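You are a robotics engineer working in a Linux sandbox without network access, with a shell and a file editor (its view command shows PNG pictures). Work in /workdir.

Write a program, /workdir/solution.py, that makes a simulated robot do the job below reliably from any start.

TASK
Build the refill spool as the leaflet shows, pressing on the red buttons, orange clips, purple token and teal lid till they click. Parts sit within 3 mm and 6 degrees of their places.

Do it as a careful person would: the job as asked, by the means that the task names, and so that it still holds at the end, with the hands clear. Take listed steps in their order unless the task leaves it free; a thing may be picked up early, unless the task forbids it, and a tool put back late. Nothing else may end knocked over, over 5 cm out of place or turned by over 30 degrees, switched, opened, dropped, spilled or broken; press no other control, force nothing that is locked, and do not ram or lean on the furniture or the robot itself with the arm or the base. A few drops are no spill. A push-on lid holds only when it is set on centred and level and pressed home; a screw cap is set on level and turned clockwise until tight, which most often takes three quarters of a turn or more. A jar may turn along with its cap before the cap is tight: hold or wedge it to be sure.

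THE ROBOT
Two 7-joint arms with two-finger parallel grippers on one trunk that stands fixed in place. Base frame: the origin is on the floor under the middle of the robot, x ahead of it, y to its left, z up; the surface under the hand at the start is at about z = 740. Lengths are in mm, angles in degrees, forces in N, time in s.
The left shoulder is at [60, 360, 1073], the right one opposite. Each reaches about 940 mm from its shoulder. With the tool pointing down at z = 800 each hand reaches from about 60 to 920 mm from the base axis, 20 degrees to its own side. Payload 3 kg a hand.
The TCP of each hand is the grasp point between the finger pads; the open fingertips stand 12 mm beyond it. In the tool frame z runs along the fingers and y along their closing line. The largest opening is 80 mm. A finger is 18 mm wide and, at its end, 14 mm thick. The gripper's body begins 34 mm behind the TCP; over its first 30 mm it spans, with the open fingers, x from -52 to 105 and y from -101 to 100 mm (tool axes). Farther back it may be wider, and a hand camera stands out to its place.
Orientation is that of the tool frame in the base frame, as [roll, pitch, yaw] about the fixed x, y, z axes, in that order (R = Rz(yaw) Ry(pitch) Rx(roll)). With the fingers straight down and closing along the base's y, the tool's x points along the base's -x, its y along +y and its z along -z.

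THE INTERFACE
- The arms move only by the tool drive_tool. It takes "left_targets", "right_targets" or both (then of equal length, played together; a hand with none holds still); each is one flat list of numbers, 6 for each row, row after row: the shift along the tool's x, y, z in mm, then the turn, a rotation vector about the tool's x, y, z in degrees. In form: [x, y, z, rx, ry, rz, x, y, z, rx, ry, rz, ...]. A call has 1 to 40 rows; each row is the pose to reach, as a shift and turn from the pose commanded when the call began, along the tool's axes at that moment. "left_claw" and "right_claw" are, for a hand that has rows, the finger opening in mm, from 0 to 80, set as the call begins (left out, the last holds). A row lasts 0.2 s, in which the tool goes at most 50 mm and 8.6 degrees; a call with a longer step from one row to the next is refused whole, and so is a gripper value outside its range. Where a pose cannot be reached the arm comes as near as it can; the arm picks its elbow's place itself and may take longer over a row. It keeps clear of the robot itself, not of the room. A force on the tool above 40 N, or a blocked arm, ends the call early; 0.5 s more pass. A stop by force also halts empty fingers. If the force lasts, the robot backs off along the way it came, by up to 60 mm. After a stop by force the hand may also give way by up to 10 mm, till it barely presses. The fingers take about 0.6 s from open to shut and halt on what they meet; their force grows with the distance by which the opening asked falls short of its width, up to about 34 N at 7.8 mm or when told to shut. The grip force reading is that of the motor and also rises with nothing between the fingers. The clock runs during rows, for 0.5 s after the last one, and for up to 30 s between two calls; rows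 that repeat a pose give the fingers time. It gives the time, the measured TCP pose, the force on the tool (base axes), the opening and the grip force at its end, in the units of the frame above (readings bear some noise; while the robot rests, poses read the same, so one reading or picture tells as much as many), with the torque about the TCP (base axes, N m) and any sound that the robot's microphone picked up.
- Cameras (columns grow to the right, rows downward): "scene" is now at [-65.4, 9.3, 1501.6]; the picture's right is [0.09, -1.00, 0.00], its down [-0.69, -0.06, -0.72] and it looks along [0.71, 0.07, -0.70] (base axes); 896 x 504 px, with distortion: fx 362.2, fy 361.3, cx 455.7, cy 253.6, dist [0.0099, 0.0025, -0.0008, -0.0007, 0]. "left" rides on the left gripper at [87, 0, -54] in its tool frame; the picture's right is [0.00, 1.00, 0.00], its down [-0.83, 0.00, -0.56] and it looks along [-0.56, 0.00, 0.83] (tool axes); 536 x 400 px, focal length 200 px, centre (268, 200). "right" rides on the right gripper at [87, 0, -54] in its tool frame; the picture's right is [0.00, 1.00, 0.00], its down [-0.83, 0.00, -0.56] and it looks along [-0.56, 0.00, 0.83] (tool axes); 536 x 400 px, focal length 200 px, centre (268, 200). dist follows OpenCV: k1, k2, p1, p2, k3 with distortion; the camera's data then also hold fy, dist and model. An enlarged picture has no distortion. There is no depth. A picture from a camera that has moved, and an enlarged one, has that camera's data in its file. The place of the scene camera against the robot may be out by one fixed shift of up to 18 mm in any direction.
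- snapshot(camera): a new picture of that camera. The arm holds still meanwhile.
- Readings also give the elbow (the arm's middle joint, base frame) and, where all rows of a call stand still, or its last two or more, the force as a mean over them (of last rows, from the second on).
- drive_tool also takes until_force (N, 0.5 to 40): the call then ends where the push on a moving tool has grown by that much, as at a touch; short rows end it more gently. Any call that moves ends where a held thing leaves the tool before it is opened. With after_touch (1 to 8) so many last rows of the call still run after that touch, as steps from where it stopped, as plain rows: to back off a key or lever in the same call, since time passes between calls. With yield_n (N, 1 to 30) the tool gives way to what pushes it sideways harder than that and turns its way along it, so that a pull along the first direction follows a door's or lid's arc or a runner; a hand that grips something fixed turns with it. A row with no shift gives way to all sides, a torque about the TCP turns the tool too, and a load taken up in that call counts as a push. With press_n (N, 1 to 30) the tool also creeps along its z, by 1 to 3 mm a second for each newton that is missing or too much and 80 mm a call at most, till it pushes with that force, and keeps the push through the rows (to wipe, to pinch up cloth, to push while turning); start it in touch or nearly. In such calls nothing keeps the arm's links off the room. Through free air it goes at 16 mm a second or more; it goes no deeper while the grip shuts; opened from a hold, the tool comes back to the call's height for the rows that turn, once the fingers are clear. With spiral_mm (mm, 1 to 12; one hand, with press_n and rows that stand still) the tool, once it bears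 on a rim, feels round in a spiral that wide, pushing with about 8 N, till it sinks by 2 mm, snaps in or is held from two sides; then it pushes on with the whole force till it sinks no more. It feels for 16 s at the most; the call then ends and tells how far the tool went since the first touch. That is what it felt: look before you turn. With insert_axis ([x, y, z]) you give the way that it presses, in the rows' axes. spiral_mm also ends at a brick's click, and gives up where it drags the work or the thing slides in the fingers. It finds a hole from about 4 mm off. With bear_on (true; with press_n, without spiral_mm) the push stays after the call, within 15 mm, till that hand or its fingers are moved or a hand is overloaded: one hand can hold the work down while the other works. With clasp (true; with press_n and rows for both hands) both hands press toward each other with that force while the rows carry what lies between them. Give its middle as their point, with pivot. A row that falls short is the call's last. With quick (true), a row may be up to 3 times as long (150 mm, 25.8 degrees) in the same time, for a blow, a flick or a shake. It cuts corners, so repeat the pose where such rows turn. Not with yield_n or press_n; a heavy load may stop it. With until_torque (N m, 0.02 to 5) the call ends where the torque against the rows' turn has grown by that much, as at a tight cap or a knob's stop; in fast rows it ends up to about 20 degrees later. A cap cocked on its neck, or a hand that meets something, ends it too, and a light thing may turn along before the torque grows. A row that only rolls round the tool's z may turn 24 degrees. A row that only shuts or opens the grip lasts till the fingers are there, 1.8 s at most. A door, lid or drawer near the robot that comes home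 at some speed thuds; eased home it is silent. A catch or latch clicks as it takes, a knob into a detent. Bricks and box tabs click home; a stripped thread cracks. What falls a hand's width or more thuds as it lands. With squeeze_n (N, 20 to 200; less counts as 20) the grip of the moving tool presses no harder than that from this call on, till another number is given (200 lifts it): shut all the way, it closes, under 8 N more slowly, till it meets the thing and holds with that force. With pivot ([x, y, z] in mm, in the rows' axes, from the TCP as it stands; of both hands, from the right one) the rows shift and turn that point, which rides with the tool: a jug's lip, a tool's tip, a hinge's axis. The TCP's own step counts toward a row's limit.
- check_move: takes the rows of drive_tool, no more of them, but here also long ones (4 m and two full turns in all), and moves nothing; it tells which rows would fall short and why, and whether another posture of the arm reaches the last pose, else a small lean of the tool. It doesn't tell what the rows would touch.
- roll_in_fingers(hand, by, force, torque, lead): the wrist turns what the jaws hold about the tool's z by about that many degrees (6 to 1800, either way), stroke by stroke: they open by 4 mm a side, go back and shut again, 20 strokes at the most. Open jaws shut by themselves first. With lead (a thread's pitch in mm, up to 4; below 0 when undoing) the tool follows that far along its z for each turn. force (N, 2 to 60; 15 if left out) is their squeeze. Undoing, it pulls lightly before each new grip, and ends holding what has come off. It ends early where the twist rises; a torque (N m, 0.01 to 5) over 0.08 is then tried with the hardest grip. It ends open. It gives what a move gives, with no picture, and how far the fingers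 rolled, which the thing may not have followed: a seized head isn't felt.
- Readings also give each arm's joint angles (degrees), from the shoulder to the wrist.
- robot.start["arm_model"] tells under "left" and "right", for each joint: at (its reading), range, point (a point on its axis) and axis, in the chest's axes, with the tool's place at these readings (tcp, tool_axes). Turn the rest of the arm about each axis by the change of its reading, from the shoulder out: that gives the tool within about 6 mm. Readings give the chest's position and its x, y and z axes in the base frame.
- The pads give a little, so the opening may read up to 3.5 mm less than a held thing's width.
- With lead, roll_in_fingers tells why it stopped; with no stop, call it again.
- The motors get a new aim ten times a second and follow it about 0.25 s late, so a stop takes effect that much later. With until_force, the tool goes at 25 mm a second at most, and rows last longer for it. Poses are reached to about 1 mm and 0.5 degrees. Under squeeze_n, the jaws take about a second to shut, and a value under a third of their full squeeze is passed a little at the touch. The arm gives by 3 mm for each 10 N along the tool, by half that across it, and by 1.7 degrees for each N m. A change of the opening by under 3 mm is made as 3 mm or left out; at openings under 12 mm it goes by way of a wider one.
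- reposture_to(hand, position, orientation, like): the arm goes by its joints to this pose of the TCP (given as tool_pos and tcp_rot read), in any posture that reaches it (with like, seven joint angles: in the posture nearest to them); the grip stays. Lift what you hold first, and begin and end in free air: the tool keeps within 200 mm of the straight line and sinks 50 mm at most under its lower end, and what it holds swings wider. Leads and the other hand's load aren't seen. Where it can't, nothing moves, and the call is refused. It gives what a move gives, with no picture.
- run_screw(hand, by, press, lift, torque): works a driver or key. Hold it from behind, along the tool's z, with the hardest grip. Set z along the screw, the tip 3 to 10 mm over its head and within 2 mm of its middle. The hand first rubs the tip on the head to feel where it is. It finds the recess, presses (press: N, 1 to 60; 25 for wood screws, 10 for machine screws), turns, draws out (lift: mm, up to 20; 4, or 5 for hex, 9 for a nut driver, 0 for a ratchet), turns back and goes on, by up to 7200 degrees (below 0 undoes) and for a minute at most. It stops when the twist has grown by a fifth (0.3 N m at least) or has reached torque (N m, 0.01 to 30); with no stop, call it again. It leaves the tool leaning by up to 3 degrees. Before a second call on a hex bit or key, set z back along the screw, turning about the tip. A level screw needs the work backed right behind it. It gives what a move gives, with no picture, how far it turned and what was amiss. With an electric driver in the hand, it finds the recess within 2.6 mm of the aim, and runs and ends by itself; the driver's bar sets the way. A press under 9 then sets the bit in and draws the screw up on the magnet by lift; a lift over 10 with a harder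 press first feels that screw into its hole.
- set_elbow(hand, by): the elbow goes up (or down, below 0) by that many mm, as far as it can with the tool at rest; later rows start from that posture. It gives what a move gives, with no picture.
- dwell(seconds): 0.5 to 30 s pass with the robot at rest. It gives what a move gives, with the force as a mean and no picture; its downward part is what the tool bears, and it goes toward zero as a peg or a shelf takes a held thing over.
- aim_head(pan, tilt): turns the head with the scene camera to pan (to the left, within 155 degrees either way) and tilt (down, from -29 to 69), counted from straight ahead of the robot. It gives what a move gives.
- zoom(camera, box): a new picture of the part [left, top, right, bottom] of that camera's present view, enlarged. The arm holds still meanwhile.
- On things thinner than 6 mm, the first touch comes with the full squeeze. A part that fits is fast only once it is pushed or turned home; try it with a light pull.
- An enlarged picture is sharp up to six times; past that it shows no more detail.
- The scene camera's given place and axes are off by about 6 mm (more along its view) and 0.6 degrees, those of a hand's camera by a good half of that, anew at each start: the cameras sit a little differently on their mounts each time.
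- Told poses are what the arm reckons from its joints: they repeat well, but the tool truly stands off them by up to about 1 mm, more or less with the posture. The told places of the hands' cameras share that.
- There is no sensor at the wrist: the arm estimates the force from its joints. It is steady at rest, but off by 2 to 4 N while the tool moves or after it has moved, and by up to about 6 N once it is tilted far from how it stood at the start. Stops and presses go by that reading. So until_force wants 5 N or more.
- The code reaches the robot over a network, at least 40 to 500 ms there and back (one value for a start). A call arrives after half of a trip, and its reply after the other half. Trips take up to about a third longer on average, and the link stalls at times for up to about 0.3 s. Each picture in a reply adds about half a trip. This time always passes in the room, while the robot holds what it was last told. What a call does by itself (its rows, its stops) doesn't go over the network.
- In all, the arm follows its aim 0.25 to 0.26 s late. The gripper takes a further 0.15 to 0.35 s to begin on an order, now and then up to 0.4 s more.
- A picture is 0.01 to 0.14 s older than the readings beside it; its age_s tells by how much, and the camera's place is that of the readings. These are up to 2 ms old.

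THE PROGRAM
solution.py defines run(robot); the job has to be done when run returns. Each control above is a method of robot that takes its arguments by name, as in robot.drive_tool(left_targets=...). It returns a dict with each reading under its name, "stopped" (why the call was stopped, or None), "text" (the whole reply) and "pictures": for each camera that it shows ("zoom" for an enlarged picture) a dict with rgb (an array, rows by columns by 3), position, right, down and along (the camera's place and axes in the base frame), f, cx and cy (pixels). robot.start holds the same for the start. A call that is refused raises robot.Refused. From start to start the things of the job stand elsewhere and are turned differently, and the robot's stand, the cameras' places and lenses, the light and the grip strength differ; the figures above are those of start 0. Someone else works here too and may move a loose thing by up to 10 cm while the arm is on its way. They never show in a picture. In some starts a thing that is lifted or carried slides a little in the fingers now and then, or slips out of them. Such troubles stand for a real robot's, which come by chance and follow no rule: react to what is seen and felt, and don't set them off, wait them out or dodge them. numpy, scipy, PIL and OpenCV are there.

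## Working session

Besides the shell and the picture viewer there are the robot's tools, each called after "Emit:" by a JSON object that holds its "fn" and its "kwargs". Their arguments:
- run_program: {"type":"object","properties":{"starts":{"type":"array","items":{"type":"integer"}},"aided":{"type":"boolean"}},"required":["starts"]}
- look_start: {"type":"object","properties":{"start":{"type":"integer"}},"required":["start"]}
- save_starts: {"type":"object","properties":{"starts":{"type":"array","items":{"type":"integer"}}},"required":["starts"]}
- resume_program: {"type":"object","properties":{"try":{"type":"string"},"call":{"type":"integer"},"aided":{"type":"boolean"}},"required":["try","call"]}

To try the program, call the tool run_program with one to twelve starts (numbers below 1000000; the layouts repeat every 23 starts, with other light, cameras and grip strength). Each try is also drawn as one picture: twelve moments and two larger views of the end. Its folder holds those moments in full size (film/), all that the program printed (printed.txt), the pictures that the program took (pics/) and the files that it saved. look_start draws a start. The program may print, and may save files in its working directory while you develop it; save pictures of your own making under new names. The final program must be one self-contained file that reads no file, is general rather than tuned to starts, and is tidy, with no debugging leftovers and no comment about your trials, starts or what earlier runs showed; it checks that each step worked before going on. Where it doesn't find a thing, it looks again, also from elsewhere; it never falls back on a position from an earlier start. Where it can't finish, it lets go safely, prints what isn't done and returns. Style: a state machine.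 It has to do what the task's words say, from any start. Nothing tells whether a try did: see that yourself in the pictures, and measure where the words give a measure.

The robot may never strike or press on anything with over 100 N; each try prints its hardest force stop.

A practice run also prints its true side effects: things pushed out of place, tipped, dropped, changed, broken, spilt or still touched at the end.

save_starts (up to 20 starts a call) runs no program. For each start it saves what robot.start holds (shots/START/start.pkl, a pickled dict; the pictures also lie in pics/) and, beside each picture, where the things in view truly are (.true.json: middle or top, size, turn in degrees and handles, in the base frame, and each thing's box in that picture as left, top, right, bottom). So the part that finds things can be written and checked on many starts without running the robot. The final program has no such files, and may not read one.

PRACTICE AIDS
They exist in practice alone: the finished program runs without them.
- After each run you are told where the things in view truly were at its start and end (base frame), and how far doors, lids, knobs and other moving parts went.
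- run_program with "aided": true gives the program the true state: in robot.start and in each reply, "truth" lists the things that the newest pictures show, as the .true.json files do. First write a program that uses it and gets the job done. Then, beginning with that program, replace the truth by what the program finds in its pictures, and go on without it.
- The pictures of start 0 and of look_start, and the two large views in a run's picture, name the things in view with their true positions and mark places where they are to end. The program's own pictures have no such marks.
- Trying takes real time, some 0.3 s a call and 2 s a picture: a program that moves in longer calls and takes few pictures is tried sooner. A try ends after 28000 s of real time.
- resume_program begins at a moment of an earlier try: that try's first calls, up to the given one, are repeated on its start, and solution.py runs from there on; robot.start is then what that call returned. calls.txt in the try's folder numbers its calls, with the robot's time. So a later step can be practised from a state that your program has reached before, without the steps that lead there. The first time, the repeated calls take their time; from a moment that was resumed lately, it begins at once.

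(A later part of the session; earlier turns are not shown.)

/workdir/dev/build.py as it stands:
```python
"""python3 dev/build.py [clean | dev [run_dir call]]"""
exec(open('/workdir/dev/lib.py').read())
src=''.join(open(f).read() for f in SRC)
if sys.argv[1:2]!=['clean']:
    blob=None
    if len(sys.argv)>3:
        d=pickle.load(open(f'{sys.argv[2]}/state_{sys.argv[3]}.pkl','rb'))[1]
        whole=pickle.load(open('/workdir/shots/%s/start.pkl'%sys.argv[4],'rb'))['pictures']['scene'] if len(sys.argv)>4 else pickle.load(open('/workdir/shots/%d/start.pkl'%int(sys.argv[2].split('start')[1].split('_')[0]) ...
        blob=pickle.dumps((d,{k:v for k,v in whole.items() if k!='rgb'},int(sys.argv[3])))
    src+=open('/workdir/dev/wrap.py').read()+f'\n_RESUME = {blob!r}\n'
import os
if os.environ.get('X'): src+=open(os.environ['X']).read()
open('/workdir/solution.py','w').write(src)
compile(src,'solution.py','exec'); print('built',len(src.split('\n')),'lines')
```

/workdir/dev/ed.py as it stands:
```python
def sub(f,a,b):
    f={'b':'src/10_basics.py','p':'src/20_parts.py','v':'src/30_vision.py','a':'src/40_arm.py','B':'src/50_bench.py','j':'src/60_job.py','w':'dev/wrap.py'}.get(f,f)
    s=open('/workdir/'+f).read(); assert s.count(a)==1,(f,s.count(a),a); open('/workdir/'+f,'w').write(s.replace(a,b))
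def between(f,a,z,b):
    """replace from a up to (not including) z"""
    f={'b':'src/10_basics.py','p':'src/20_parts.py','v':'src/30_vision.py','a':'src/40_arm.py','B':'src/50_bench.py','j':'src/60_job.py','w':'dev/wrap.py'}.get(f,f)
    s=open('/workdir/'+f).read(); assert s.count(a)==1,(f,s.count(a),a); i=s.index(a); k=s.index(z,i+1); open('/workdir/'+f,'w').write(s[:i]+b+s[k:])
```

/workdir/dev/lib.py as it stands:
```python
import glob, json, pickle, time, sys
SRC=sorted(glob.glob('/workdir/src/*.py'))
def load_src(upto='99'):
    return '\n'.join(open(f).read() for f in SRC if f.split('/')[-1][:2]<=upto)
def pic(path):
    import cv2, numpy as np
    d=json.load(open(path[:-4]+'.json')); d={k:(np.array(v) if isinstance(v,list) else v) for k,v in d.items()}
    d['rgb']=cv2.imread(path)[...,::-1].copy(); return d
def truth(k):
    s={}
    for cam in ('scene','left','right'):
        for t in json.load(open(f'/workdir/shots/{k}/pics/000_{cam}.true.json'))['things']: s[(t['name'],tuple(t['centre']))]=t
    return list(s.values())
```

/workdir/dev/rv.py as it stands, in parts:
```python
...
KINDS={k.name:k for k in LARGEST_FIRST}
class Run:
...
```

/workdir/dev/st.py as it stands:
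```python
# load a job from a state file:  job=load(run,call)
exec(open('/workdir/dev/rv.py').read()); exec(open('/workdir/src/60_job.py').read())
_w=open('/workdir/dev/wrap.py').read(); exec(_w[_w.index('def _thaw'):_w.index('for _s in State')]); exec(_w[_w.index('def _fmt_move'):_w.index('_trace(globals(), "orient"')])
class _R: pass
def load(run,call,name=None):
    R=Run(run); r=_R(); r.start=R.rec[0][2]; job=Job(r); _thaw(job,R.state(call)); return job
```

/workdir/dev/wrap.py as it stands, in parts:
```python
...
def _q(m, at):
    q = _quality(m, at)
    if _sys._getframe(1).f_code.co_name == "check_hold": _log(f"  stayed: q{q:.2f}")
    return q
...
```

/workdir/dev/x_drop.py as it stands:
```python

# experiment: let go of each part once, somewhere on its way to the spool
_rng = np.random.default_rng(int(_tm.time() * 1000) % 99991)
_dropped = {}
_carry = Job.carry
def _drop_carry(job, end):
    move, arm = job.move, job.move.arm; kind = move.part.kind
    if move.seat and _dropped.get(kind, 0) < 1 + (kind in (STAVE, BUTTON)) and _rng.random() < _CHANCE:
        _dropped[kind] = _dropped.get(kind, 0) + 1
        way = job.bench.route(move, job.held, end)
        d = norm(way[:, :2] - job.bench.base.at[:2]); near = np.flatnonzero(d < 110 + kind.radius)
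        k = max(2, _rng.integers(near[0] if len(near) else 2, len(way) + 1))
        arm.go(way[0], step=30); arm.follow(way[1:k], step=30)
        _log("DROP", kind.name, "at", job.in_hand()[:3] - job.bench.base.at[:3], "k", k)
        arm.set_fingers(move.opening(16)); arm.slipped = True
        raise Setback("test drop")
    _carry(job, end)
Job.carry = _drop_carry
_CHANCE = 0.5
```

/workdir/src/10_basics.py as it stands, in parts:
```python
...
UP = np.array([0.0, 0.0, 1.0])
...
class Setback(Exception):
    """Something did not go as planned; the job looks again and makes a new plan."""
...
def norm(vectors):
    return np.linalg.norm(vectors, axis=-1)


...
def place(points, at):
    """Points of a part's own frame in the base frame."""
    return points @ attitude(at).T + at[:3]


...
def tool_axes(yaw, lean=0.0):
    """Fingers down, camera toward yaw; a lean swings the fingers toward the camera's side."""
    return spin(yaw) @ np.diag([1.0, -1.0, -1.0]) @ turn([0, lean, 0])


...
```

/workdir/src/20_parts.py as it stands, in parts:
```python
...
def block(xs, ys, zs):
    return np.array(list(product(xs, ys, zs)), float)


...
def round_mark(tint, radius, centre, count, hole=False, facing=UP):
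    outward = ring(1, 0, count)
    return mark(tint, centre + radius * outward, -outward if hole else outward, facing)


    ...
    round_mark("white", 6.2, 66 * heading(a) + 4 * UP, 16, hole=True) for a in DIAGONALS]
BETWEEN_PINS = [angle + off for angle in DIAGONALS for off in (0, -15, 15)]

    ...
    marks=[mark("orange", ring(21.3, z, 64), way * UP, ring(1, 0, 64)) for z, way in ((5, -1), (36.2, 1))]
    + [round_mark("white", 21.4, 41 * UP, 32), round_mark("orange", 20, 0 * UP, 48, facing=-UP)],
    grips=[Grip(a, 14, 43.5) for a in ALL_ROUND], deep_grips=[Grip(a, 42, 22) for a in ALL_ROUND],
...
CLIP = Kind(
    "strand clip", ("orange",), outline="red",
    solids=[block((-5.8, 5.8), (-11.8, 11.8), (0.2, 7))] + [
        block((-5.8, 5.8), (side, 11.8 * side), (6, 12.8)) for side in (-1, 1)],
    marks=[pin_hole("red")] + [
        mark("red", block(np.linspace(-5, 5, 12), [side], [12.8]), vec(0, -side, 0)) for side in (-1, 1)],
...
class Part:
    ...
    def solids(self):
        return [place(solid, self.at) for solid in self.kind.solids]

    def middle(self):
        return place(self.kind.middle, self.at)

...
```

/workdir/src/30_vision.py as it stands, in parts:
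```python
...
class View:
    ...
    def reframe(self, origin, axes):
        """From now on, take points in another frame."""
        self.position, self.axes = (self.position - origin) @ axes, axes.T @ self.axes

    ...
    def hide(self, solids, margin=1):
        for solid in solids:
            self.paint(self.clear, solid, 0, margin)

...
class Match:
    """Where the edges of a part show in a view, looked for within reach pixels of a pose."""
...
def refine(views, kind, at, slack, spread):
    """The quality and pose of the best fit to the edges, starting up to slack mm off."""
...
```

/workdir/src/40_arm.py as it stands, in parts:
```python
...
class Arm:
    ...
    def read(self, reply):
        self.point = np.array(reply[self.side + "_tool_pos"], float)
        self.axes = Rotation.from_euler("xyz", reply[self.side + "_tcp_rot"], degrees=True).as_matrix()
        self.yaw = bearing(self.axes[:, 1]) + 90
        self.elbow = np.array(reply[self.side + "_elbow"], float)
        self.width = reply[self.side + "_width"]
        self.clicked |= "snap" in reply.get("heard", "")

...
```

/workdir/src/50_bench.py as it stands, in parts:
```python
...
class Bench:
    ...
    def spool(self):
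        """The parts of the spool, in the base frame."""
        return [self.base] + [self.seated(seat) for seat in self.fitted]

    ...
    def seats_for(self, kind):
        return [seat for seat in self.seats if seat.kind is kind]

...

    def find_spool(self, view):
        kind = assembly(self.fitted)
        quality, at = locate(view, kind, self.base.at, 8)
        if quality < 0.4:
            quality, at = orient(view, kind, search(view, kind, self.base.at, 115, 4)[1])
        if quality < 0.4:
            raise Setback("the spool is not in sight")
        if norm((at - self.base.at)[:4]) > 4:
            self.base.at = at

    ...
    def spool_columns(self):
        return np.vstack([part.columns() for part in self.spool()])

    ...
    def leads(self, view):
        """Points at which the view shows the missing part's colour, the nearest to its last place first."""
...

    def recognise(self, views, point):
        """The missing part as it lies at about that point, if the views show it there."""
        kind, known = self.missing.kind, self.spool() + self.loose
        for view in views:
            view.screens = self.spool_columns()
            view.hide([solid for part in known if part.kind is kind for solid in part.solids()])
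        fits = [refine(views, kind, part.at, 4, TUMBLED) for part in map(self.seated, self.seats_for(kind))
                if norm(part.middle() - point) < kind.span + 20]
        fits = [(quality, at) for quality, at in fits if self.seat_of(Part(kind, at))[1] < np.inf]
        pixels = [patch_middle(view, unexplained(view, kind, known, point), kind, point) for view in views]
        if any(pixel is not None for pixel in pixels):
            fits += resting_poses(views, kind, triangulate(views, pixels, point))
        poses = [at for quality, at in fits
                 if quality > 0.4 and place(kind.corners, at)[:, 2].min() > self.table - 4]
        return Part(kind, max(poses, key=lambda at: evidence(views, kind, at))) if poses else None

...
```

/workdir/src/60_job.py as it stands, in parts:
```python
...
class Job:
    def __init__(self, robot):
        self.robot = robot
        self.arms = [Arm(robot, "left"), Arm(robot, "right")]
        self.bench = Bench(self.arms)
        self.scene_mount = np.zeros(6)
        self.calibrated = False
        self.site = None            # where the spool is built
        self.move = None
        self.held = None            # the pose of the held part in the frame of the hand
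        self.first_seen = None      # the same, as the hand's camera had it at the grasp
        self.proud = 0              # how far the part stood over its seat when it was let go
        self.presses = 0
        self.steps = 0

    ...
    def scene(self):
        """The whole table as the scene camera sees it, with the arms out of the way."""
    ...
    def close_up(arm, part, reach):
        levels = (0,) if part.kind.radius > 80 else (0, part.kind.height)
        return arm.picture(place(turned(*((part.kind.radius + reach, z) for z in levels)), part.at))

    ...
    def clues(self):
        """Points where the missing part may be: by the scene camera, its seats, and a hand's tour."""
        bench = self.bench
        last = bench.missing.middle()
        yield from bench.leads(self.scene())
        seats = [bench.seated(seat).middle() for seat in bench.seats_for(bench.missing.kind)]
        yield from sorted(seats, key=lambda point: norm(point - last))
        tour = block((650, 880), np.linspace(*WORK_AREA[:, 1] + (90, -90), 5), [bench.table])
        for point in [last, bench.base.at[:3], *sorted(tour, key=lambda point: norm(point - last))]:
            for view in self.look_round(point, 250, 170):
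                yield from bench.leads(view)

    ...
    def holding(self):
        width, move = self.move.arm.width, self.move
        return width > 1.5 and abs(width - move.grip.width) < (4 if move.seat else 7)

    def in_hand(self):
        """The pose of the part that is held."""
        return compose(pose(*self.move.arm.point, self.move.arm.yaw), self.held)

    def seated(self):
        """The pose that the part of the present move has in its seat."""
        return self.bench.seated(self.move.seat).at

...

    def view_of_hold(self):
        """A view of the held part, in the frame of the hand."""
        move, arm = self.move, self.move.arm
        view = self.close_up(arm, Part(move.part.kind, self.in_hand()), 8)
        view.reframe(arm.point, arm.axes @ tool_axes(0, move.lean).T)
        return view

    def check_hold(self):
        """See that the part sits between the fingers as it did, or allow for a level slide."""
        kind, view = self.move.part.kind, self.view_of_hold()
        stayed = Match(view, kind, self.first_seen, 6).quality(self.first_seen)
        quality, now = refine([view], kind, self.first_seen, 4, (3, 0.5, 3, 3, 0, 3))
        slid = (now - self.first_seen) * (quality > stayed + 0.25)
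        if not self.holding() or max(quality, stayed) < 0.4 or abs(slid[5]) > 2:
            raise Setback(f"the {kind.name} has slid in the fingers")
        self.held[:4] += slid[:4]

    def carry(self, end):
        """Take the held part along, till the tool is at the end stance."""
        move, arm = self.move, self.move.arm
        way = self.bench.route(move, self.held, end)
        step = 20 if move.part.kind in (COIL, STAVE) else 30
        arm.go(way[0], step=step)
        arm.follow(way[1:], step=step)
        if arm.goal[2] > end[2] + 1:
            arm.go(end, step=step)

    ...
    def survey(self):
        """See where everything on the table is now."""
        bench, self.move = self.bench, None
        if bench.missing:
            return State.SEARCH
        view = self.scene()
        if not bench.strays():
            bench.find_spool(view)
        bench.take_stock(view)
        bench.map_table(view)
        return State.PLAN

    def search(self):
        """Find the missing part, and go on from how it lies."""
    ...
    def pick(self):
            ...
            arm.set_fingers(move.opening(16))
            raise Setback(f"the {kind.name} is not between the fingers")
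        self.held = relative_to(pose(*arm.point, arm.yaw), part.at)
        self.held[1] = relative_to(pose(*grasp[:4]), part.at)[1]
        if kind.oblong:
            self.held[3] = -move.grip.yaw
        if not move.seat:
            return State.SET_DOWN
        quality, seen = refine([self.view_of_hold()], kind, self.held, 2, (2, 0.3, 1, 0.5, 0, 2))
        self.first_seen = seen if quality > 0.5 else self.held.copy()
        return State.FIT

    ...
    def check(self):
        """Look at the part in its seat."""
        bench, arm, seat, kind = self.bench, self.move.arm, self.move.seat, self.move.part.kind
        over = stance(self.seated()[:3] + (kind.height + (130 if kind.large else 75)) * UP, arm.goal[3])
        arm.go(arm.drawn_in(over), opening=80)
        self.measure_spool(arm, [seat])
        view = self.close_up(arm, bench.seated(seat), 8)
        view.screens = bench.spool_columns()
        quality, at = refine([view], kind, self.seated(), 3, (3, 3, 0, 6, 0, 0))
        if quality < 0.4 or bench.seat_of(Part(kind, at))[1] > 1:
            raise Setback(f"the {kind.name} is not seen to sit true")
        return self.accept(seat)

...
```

```bash
cd /workdir; cat > /tmp/e4.py <<'EOF'
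exec(open('/workdir/dev/ed.py').read())
sub('p','''BETWEEN_PINS =''','''CLIP_FRAME = block((-7.55, 7.55), (-13.2, 13.2), [0])     # printed round a clip's seat
BETWEEN_PINS =''')
sub('B','''    def recognise(self, views, point):''','''    def shield(self, view, kind):
        """Keep a fit of that kind of part off whatever stands before it or looks like it."""
        view.screens = self.spool_columns()
        for part in self.spool() + self.loose:
            view.hide(part.solids() if part.kind is kind else [])
        if kind is CLIP:
            view.hide([place(CLIP_FRAME, self.seated(seat).at) for seat in self.seats_for(CLIP)])

    def recognise(self, views, point):''')
sub('B','''            view.screens = self.spool_columns()
            view.hide([solid for part in known if part.kind is kind for solid in part.solids()])
''','''            self.shield(view, kind)
''')
sub('j','''        view.screens = bench.spool_columns()
''','''        bench.shield(view, kind)
''')
sub('B','def find_spool(self, view):','def find_spool(self, view, reach):')
sub('B','search(view, kind, self.base.at, 115, 4)','search(view, kind, self.base.at, reach, 4)')
sub('j','bench.find_spool(view)','bench.find_spool(view, 115)')
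sub('j','''        last = bench.missing.middle()
        yield from bench.leads(self.scene())
''','''        last, view = bench.missing.middle(), self.scene()
        with suppress(Setback):
            bench.find_spool(view, 24)
        yield from bench.leads(view)
''')
between('j','    def view_of_hold','    def carry','''    def view_of_hold(self):
        return self.close_up(self.move.arm, Part(self.move.part.kind, self.in_hand()), 8)

    def note_hold(self):
        """Keep a view of the part in the fingers, in the frame of the hand."""
        arm, view = self.move.arm, self.view_of_hold()
        view.reframe(arm.point, arm.axes @ tool_axes(0, self.move.lean).T)
        quality, seen = refine([view], self.move.part.kind, self.held, 2, (2, 0.3, 1, 0.5, 0, 2))
        self.at_grasp = view, seen if quality > 0.5 else self.held.copy()

    def check_hold(self):
        """See that the part sits between the fingers as it did, or allow for a level slide."""
        kind, view, (first, seen) = self.move.part.kind, self.view_of_hold(), self.at_grasp
        view.position, view.axes = first.position, first.axes
        before, stayed = (Match(one, kind, seen, 6).quality(seen) for one in (first, view))
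        if stayed < 0.55 * before or not self.holding():
            quality, now = refine([view], kind, seen, 4, (3, 0.5, 3, 3, 0, 3))
            slid = now - seen
            if quality < 0.55 or norm(slid[:2]) > 4 or abs(slid[5]) > 2 or not self.holding():
                raise Setback(f"the {kind.name} has slid in the fingers")
            self.held[:4] += slid[:4]

''')
sub('j','''        quality, seen = refine([self.view_of_hold()], kind, self.held, 2, (2, 0.3, 1, 0.5, 0, 2))
        self.first_seen = seen if quality > 0.5 else self.held.copy()
''','''        self.note_hold()
''')
sub('j','''        self.first_seen = None      # the same, as the hand's camera had it at the grasp''','''        self.at_grasp = None        # a view of that part at the grasp, and its pose in the view''')
sub('w','''if _sys._getframe(1).f_code.co_name == "check_hold": _log''','''if "check_hold" in (_sys._getframe(1).f_code.co_name, _sys._getframe(2).f_code.co_name) and _sys._getframe(1).f_code.co_name != "refine": _log''')
EOF
python3 /tmp/e4.py; python3 dev/build.py dev
cat > dev/t_check.py <<'EOF'
exec(open('/workdir/dev/st.py').read())
res={}
for d in sys.argv[1:]:
  for dd in sorted(glob.glob(f'/workdir/runs/{d}*')):
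    R=Run(dd); L=open(dd+'/log.txt').read().split('\n'); state=''
    for i,l in enumerate(L):
        if l.startswith('=='): state=l.split()[1]
        m=re.match(r'\s+refine: (.*) q([\d.]+) \[(.*)\] d \[(.*)\]',l)
        if m and state=='check':
            kind=KINDS[m.group(1)]; at=np.array(m.group(3).split(),float)-np.array(m.group(4).split(),float); n=int(re.match(r'\s+#(\d+)',L[i-1]).group(1))
            job=load(dd,n); b=job.bench; b.base.at[:4]=np.array(re.findall(r'\[([^\]]*)\]',L[i-2])[0].split(),float)
            b.loose=[p for p in b.loose if p.kind is not kind]
            v=R.view(n); b.shield(v,kind); q,now=refine([v],kind,at,3,(3,3,0,6,0,0)); s=now-at
            res.setdefault(kind.name,[]).append((q,norm(s[:2]),abs(s[3])))
for k,r in res.items():
    a=np.array(r); print(k,len(r),'q',np.sort(a[:,0])[:4],'off',np.sort(a[:,1])[-4:],'yaw',np.sort(a[:,2])[-4:])
EOF
python3 dev/t_check.py 020 023
```

```text
built 1937 lines
hub stave 48 q [0. 0. 0. 0.] off [0. 0. 0. 0.] yaw [0. 0. 0. 0.]
refill coil 12 q [0. 0. 0. 0.] off [0. 0. 0. 0.] yaw [0. 0. 0. 0.]
collar flange 12 q [0. 0. 0. 0.] off [0. 0. 0. 0.] yaw [0. 0. 0. 0.]
lock button 48 q [0. 0. 0. 0.] off [0. 0. 0. 0.] yaw [0. 0. 0. 0.]
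drier sleeve 12 q [0. 0. 0. 0.] off [0. 0. 0. 0.] yaw [0. 0. 0. 0.]
silica gel cartridge 12 q [0. 0. 0. 0.] off [0. 0. 0. 0.] yaw [0. 0. 0. 0.]
vented lid 11 q [0. 0. 0. 0.] off [0. 0. 0. 0.] yaw [0. 0. 0. 0.]
purple token 11 q [0. 0. 0. 0.] off [0. 0. 0. 0.] yaw [0. 0. 0. 0.]
strand clip 22 q [0. 0. 0. 0.] off [0. 0. 0. 0.] yaw [0. 0. 0. 0.]
```

```bash
cd /workdir; sed -i 's/job=load(dd,n);/job=load(dd,n-2);/' dev/t_check.py; python3 dev/t_check.py 020 023
```

```text
hub stave 48 q [0.59 0.64 0.64 0.67] off [0.92 0.95 0.98 1.24] yaw [2.44 2.81 2.92 3.26]
refill coil 12 q [0.51 0.52 0.53 0.54] off [1.05 1.17 1.21 1.42] yaw [0.38 0.49 0.73 0.86]
collar flange 12 q [0.96 0.96 0.97 0.97] off [0.08 0.09 0.1  0.12] yaw [0.   0.01 0.01 0.01]
lock button 48 q [0.96 0.97 0.97 0.97] off [1.13 1.14 1.18 1.31] yaw [0. 0. 0. 0.]
drier sleeve 12 q [0.92 0.92 0.92 0.94] off [0.75 0.93 0.93 1.02] yaw [0. 0. 0. 0.]
silica gel cartridge 12 q [0.54 0.55 0.6  0.71] off [1.89 2.09 2.32 2.44] yaw [0. 0. 0. 0.]
vented lid 11 q [0.74 0.75 0.75 0.75] off [0.81 1.25 1.43 1.49] yaw [0.42 0.43 0.45 0.6 ]
purple token 11 q [0.97 0.97 0.98 0.98] off [0.28 0.33 0.38 0.38] yaw [0. 0. 0. 0.]
strand clip 22 q [0.74 0.75 0.75 0.76] off [0.22 0.27 0.27 0.36] yaw [1.8  2.15 2.7  6.16]
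```

```bash
cd /workdir; cat >> dev/t_check.py <<'EOF'
EOF
sed -i 's/^            res.setdefault(kind.name,\[\]).append((q,norm(s\[:2\]),abs(s\[3\])))/&\n            if (kind is CLIP and abs(s[3])>2.5) or (kind is CARTRIDGE and (norm(s[:2])>2 or q<0.56)): ims.append(overlay(v,[(kind,now)],None)); print(dd,kind.name,q,s)/; s/^res={}/res={}; ims=[]/' dev/t_check.py; echo "side_by_side(ims,'/tmp/o.png',3)" >> dev/t_check.py; python3 dev/t_check.py 020 023 | head -8
```

```text
/workdir/runs/020_start11 strand clip 0.7659574468085106 [ 0.08 -0.16  0.   -6.16  0.    0.  ]
/workdir/runs/020_start23 silica gel cartridge 1.0 [2.07 0.32 0.   0.   0.   0.  ]
/workdir/runs/020_start26 silica gel cartridge 0.8888888888888888 [ 2.17 -1.13  0.    0.    0.    0.  ]
/workdir/runs/020_start28 strand clip 0.7926829268292683 [ 0.06 -0.08  0.   -2.7   0.    0.  ]
/workdir/runs/020_start4 silica gel cartridge 0.5454545454545454 [ 1.25 -0.83  0.    0.    0.    0.  ]
/workdir/runs/023_start26 silica gel cartridge 0.5384615384615384 [ 1.24 -0.84  0.    0.    0.    0.  ]
/workdir/runs/023_start27 silica gel cartridge 1.0 [2.19 0.77 0.   0.   0.   0.  ]
hub stave 48 q [0.59 0.64 0.64 0.67] off [0.92 0.95 0.98 1.24] yaw [2.44 2.81 2.92 3.26]
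```

View /tmp/o.png

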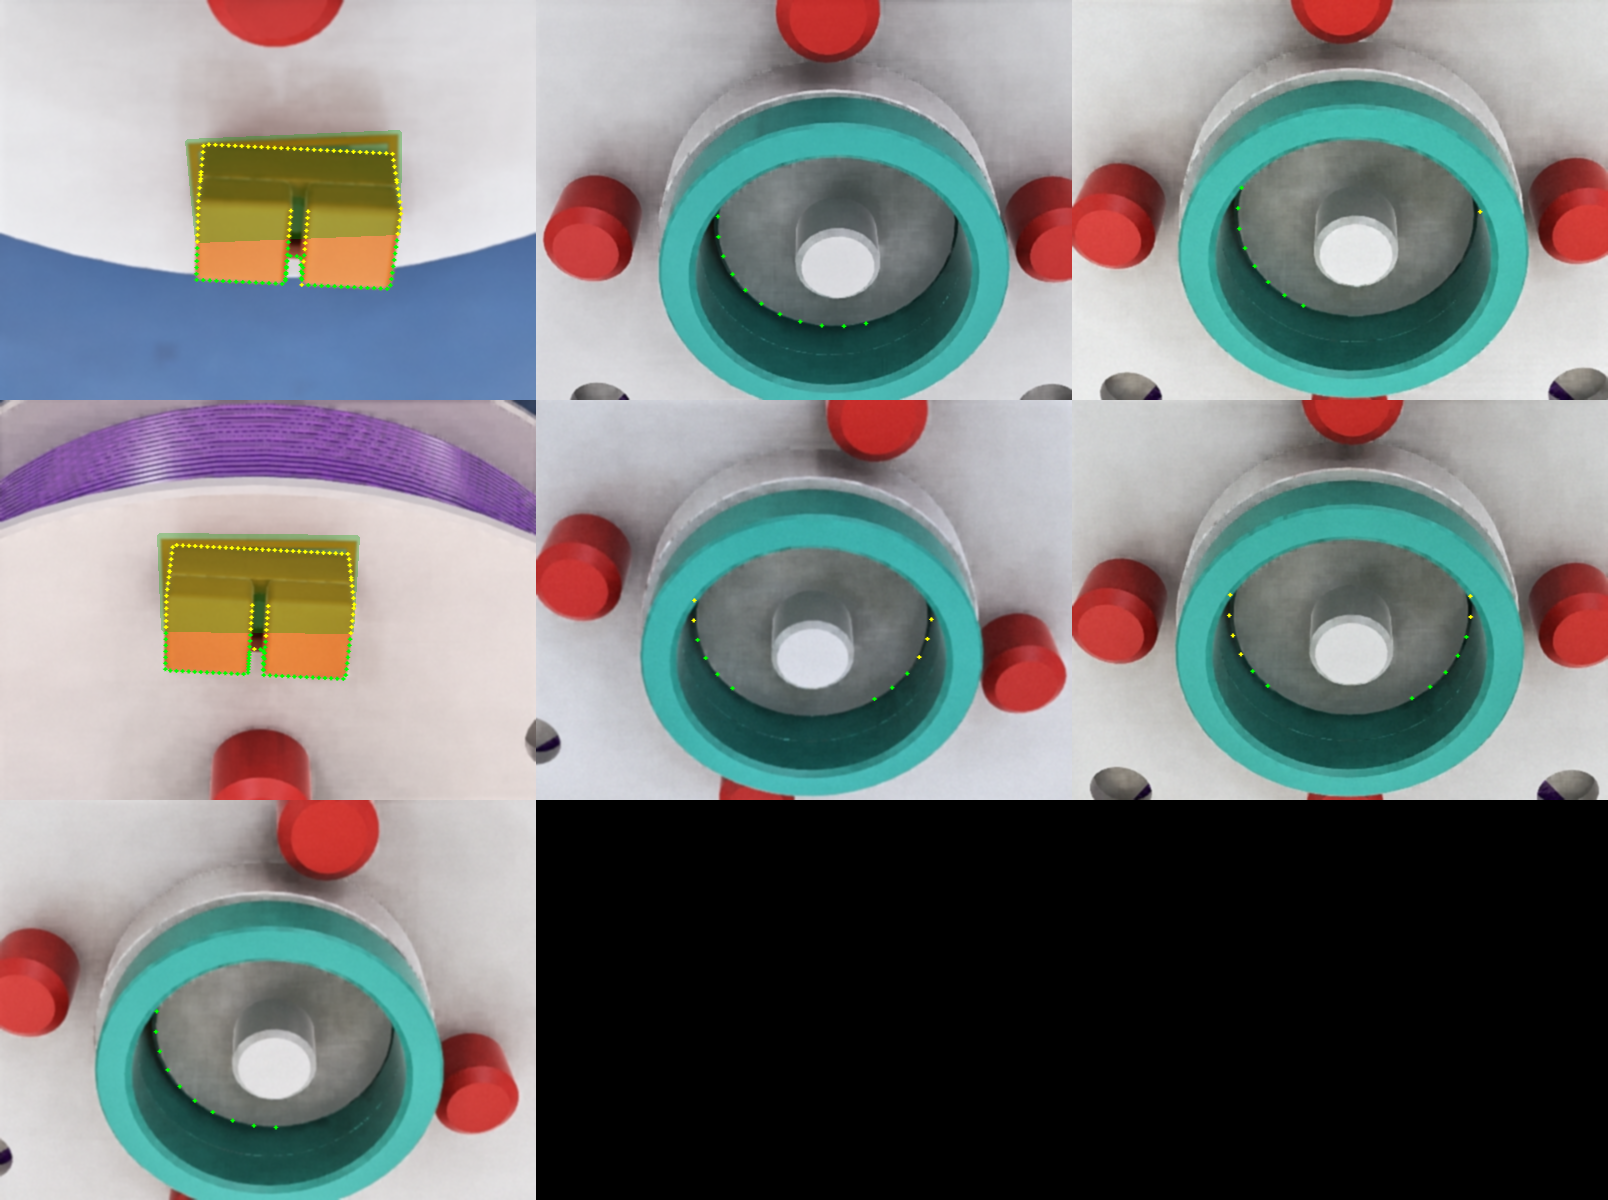

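```bash
cd /workdir; cat > /tmp/e5.py <<'EOF'
exec(open('/workdir/dev/ed.py').read())
sub('p','''    + [round_mark("white", 21.4, 41 * UP, 32), round_mark("orange", 20, 0 * UP, 48, facing=-UP)],''','''    + [round_mark("white", 21.2, 41.3 * UP, 32), round_mark("white", 6.1, 53 * UP, 16),
       round_mark("orange", 20, 0 * UP, 48, facing=-UP)],''')
EOF
python3 /tmp/e5.py; python3 dev/t_check.py 020 023 | grep cart; grep -h "cartridge q" runs/023*/log.txt | cut -c1-60 | head -30 | awk '{print $1,$5}' | tr '\n' ' '; X=dev/x_drop.py python3 dev/build.py dev
```

```text
silica gel cartridge 12 q [0.74 0.75 0.75 0.78] off [1.86 1.92 1.93 1.97] yaw [0. 0. 0. 0.]
orient: q0.94 orient: q0.93 locate: q0.97 refine: q1.00 refine: q0.91 refine: q0.86 refine: q0.72 orient: q0.94 orient: q0.93 locate: q1.00 refine: q1.00 locate: q1.00 refine: q1.00 refine: q0.66 refine: q0.86 refine: q0.54 orient: q0.91 orient: q0.85 locate: q0.96 refine: q0.96 locate: q0.97 refine: q0.96 refine: q0.90 refine: q0.81 refine: q1.00 orient: q0.91 orient: q0.92 locate: q1.00 refine: q1.00 locate: q0.96 built 1957 lines
```

Emit:
{"fn": "run_program", "kwargs": {"starts": [30,31,32,33]}}

```text
start 30: the program ran to its end; ended at 430 s after 250 calls; force stops 0; side effects: none; picture: runs/024_start30/film.png
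truly, at the start (base frame, mm): post flange middle [822.0, 107.0, 771.0], turned -95.0 degrees; hub stave middle [649.0, 184.0, 763.0], turned -97.0 degrees; hub stave middle [669.0, 254.0, 763.0], turned -109.0 degrees; hub stave middle [613.0, 360.0, 763.0], turned -77.0 degrees; hub stave middle [627.0, 434.0, 763.0], turned -61.0 degrees; refill coil middle [811.0, 330.0, 762.0], turned -108.0 degrees; collar flange middle [829.0, -122.0, 748.0], turned -96.0 degrees; drier sleeve middle [773.0, 510.0, 771.0], turned -80.0 degrees; silica gel cartridge middle [852.0, 509.0, 766.0], turned -106.0 degrees; lock button middle [613.0, 92.0, 746.0], turned -70.0 degrees; lock button middle [584.0, 13.0, 746.0], turned -59.0 degrees; lock button middle [635.0, 25.0, 746.0], turned -55.0 degrees; lock button middle [697.0, -111.0, 746.0], turned -94.0 degrees; vented lid middle [873.0, -300.0, 746.0], turned -88.0 degrees; strand clip middle [698.0, -255.0, 746.0], turned -52.0 degrees; strand clip middle [661.0, -162.0, 746.0], turned -54.0 degrees
truly, at the end (base frame, mm): post flange middle [724.0, 45.0, 771.0], turned -65.0 degrees; hub stave middle [649.0, 184.0, 763.0], turned -97.0 degrees; hub stave middle [727.0, 35.0, 753.0], turned -86.0 degrees; hub stave middle [613.0, 360.0, 763.0], turned -77.0 degrees; hub stave middle [627.0, 434.0, 763.0], turned -61.0 degrees; refill coil middle [811.0, 330.0, 762.0], turned -108.0 degrees; collar flange middle [829.0, -122.0, 748.0], turned -96.0 degrees; drier sleeve middle [773.0, 510.0, 771.0], turned -80.0 degrees; silica gel cartridge middle [852.0, 509.0, 766.0], turned -106.0 degrees; lock button middle [613.0, 92.0, 746.0], turned -70.0 degrees; lock button middle [584.0, 13.0, 746.0], turned -59.0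 degrees; lock button middle [610.0, -31.0, 746.0], turned -55.0 degrees; lock button middle [697.0, -111.0, 746.0], turned -94.0 degrees; vented lid middle [873.0, -300.0, 746.0], turned -88.0 degrees; strand clip middle [698.0, -255.0, 746.0], turned -52.0 degrees; strand clip middle [661.0, -162.0, 746.0], turned -54.0 degrees
Setback: test drop
Setback: no way was found to go on
Setback: no way was found to go on
Setback: no way was found to go on
Setback: no way was found to go on
Setback: no way was found to go on
Setback: no way was found to go on
Setback: no way was found to go on
Setback: no way was found to go on
Setback: no way was found to go on
Setback: no way was found to go on
Setback: no way was found to go on
Setback: no way was found to go on
Setback: no way was found to go on
Setback: no way was found to go on
Setback: no way was found to go on
Setback: no way was found to go on
Setback: no way was found to go on
Setback: no way was found to go on
Setback: no way was found to go on
Setback: no way was found to go on
Setback: no way was found to go on
Setback: no way was found to go on
Setback: no way was found to go on
Setback: no way was found to go on
Setback: no way was found to go on
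Setback: no way was found to go on
Setback: no way was found to go on
Setback: no way was found to go on
Not done: hub stave, hub stave, hub stave, hub stave, refill coil, collar flange, lock button, lock button, lock button, lock button, drier sleeve, silica gel cartridge, vented lid, purple token, strand clip, strand clip
fitted 0 of 16

start 31: the program ran to its end; ended at 1550 s after 867 calls; force stops 1, the hardest at 50 N; side effects: none; picture: runs/024_start31/film.png
truly, at the start (base frame, mm): post flange middle [761.0, 106.0, 771.0], turned -80.0 degrees; hub stave middle [608.0, 235.0, 763.0], turned -90.0 degrees; hub stave middle [669.0, 311.0, 763.0], turned -68.0 degrees; hub stave middle [681.0, 244.0, 763.0], turned -99.0 degrees; hub stave middle [667.0, 438.0, 763.0], turned -96.0 degrees; refill coil middle [837.0, 330.0, 762.0], turned -115.0 degrees; collar flange middle [781.0, -112.0, 748.0], turned -96.0 degrees; drier sleeve middle [749.0, 513.0, 771.0], turned -71.0 degrees; silica gel cartridge middle [864.0, 482.0, 766.0], turned -119.0 degrees; lock button middle [629.0, 110.0, 746.0], turned -59.0 degrees; lock button middle [604.0, 34.0, 746.0], turned -57.0 degrees; lock button middle [606.0, -57.0, 746.0], turned -95.0 degrees; lock button middle [649.0, -127.0, 746.0], turned -93.0 degrees; vented lid middle [821.0, -299.0, 746.0], turned -66.0 degrees; strand clip middle [610.0, -196.0, 746.0], turned -107.0 degrees; strand clip middle [604.0, -283.0, 746.0], turned -114.0 degrees
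truly, at the end (base frame, mm): post flange middle [706.0, 63.0, 771.0], turned -66.0 degrees; hub stave middle [721.0, 29.0, 767.0], turned -67.0 degrees; hub stave middle [740.0, 78.0, 767.0], turned 25.0 degrees; hub stave middle [691.0, 96.0, 767.0], turned 113.0 degrees; hub stave middle [673.0, 48.0, 767.0], turned -156.0 degrees; refill coil middle [707.0, 63.0, 766.0], turned -156.0 degrees; collar flange middle [707.0, 64.0, 798.0], turned -66.0 degrees; drier sleeve middle [749.0, 513.0, 771.0], turned -71.0 degrees; silica gel cartridge middle [864.0, 482.0, 766.0], turned -119.0 degrees; lock button middle [591.0, 136.0, 746.0], turned -59.0 degrees; lock button middle [591.0, -15.0, 746.0], turned -58.0 degrees; lock button middle [671.0, 48.0, 804.0], turned -146.0 degrees; lock button middle [649.0, -127.0, 746.0], turned 12.0 degrees; vented lid middle [821.0, -299.0, 746.0], turned -66.0 degrees; strand clip middle [610.0, -196.0, 746.0], turned -107.0 degrees; strand clip middle [604.0, -283.0, 746.0], turned -114.0 degrees
nd was stopped: stopped in row 4 (left hand): the force on the tool passed its limit at 50 N (the readings are from after the stop); the commanded pose is now the measured one
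Setback: the left hand did not get where it was sent
Setback: the left hand did not get where it was sent
Setback: the left hand did not get where it was sent
Setback: the left hand did not get where it was sent
Setback: the left hand did not get where it was sent
Setback: the left hand did not get where it was sent
Setback: the left hand did not get where it was sent
Setback: the left hand did not get where it was sent
Setback: the left hand did not get where it was sent
Setback: the left hand did not get where it was sent
Setback: the left hand did not get where it was sent
Setback: the left hand did not get where it was sent
Setback: the left hand did not get where it was sent
Setback: the left hand did not get where it was sent
Setback: the left hand did not get where it was sent
Setback: the left hand did not get where it was sent
Setback: the left hand did not get where it was sent
Setback: the left hand did not get where it was sent
Setback: the left hand did not get where it was sent
Setback: the left hand did not get where it was sent
Setback: the left hand did not get where it was sent
Setback: the left hand did not get where it was sent
Setback: the left hand did not get where it was sent
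Setback: the left hand did not get where it was sent
Setback: the left hand did not get where it was sent
Setback: the left hand did not get where it was sent
Setback: the left hand did not get where it was sent
Setback: the left hand did not get where it was sent
Setback: the left hand did not get where it was sent
Setback: the left hand did not get where it was sent
Setback: the left hand did not get where it was sent
Setback: the left hand did not get where it was sent
Setback: the left hand did not get where it was sent
Setback: the left hand did not get where it was sent
Setback: the left hand did not get where it was sent
Setback: the left hand did not get where it was sent
Setback: the left hand did not get where it was sent
Setback: the left hand did not get where it was sent
Setback: the left hand did not get where it was sent
Setback: the left hand did not get where it was sent
Setback: the left hand did not get where it was sent
Not done: lock button, lock button, lock button, drier sleeve, silica gel cartridge, vented lid, purple token, strand clip, strand clip
fitted 7 of 16

start 32: the program ran to its end; ended at 1915 s after 1058 calls; force stops 0; side effects: none; picture: runs/024_start32/film.png
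truly, at the start (base frame, mm): post flange middle [775.0, 109.0, 771.0], turned -102.0 degrees; hub stave middle [604.0, 246.0, 763.0], turned -100.0 degrees; hub stave middle [603.0, 296.0, 763.0], turned -90.0 degrees; hub stave middle [630.0, 369.0, 763.0], turned -76.0 degrees; hub stave middle [612.0, 443.0, 763.0], turned -67.0 degrees; refill coil middle [780.0, 332.0, 762.0], turned -111.0 degrees; collar flange middle [826.0, -150.0, 748.0], turned -89.0 degrees; drier sleeve middle [700.0, 492.0, 771.0], turned -69.0 degrees; silica gel cartridge middle [925.0, 393.0, 766.0], turned -108.0 degrees; lock button middle [598.0, 175.0, 746.0], turned -101.0 degrees; lock button middle [656.0, -90.0, 746.0], turned -69.0 degrees; lock button middle [610.0, -52.0, 746.0], turned -125.0 degrees; lock button middle [617.0, -98.0, 746.0], turned -119.0 degrees; vented lid middle [735.0, -338.0, 746.0], turned -96.0 degrees; strand clip middle [595.0, -167.0, 746.0], turned -111.0 degrees; strand clip middle [643.0, -229.0, 746.0], turned -74.0 degrees
truly, at the end (base frame, mm): post flange middle [707.0, 43.0, 771.0], turned -72.0 degrees; hub stave middle [696.0, 79.0, 767.0], turned 106.0 degrees; hub stave middle [742.0, 55.0, 767.0], turned 18.0 degrees; hub stave middle [673.0, 32.0, 767.0], turned -162.0 degrees; hub stave middle [719.0, 8.0, 767.0], turned -70.0 degrees; refill coil middle [707.0, 44.0, 766.0], turned -161.0 degrees; collar flange middle [708.0, 44.0, 798.0], turned -73.0 degrees; drier sleeve middle [708.0, 44.0, 785.0], turned -52.0 degrees; silica gel cartridge middle [708.0, 43.0, 784.0], turned -108.0 degrees; lock button middle [720.0, 5.0, 801.0], turned -98.0 degrees; lock button middle [695.0, 81.0, 801.0], turned -64.0 degrees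; lock button middle [745.0, 56.0, 801.0], turned 10.0 degrees; lock button middle [669.0, 31.0, 801.0], turned -97.0 degrees; vented lid middle [708.0, 44.0, 819.0], turned -73.0 degrees; strand clip middle [729.0, -26.0, 801.0], turned -73.0 degrees; strand clip middle [686.0, 113.0, 801.0], turned -71.0 degrees
Setback: test drop
Setback: test drop
Setback: test drop
Setback: test drop
Setback: the fingers met something over the lock button
Setback: test drop
Setback: test drop
Setback: the purple token has been moved
Setback: test drop
fitted 16 of 16

start 33: the program ran to its end; ended at 1434 s after 843 calls; force stops 0; side effects: none; picture: runs/024_start33/film.png
truly, at the start (base frame, mm): post flange middle [783.0, 130.0, 771.0], turned -92.0 degrees; hub stave middle [614.0, 172.0, 763.0], turned -89.0 degrees; hub stave middle [627.0, 303.0, 763.0], turned -102.0 degrees; hub stave middle [721.0, 439.0, 763.0], turned -95.0 degrees; hub stave middle [656.0, 372.0, 763.0], turned -60.0 degrees; refill coil middle [847.0, 348.0, 762.0], turned -89.0 degrees; collar flange middle [762.0, -127.0, 748.0], turned -106.0 degrees; drier sleeve middle [735.0, 525.0, 771.0], turned -96.0 degrees; silica gel cartridge middle [825.0, 471.0, 766.0], turned -105.0 degrees; lock button middle [598.0, 132.0, 746.0], turned -74.0 degrees; lock button middle [622.0, 3.0, 746.0], turned -111.0 degrees; lock button middle [624.0, 46.0, 746.0], turned -105.0 degrees; lock button middle [603.0, -139.0, 746.0], turned -54.0 degrees; vented lid middle [903.0, -303.0, 746.0], turned -88.0 degrees; strand clip middle [595.0, -199.0, 746.0], turned -74.0 degrees; strand clip middle [763.0, -301.0, 746.0], turned -59.0 degrees
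truly, at the end (base frame, mm): post flange middle [706.0, 59.0, 771.0], turned -63.0 degrees; hub stave middle [690.0, 92.0, 767.0], turned 117.0 degrees; hub stave middle [723.0, 26.0, 767.0], turned -64.0 degrees; hub stave middle [739.0, 76.0, 767.0], turned 27.0 degrees; hub stave middle [674.0, 42.0, 767.0], turned -153.0 degrees; refill coil middle [707.0, 60.0, 766.0], turned -62.0 degrees; collar flange middle [707.0, 59.0, 798.0], turned -63.0 degrees; drier sleeve middle [707.0, 59.0, 785.0], turned -99.0 degrees; silica gel cartridge middle [708.0, 60.0, 836.0], turned -108.0 degrees; lock button middle [742.0, 78.0, 801.0], turned -144.0 degrees; lock button middle [725.0, 24.0, 801.0], turned -54.0 degrees; lock button middle [671.0, 41.0, 801.0], turned 177.0 degrees; lock button middle [688.0, 95.0, 801.0], turned -41.0 degrees; vented lid middle [903.0, -303.0, 746.0], turned -88.0 degrees; strand clip middle [595.0, -199.0, 746.0], turned -74.0 degrees; strand clip middle [763.0, -301.0, 746.0], turned -59.0 degrees
Setback: test drop
Setback: test drop
Setback: test drop
Setback: test drop
Setback: test drop
Setback: test drop
The silica gel cartridge is nowhere to be seen.
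Not done: silica gel cartridge, vented lid, purple token, strand clip, strand clip
fitted 11 of 16
```

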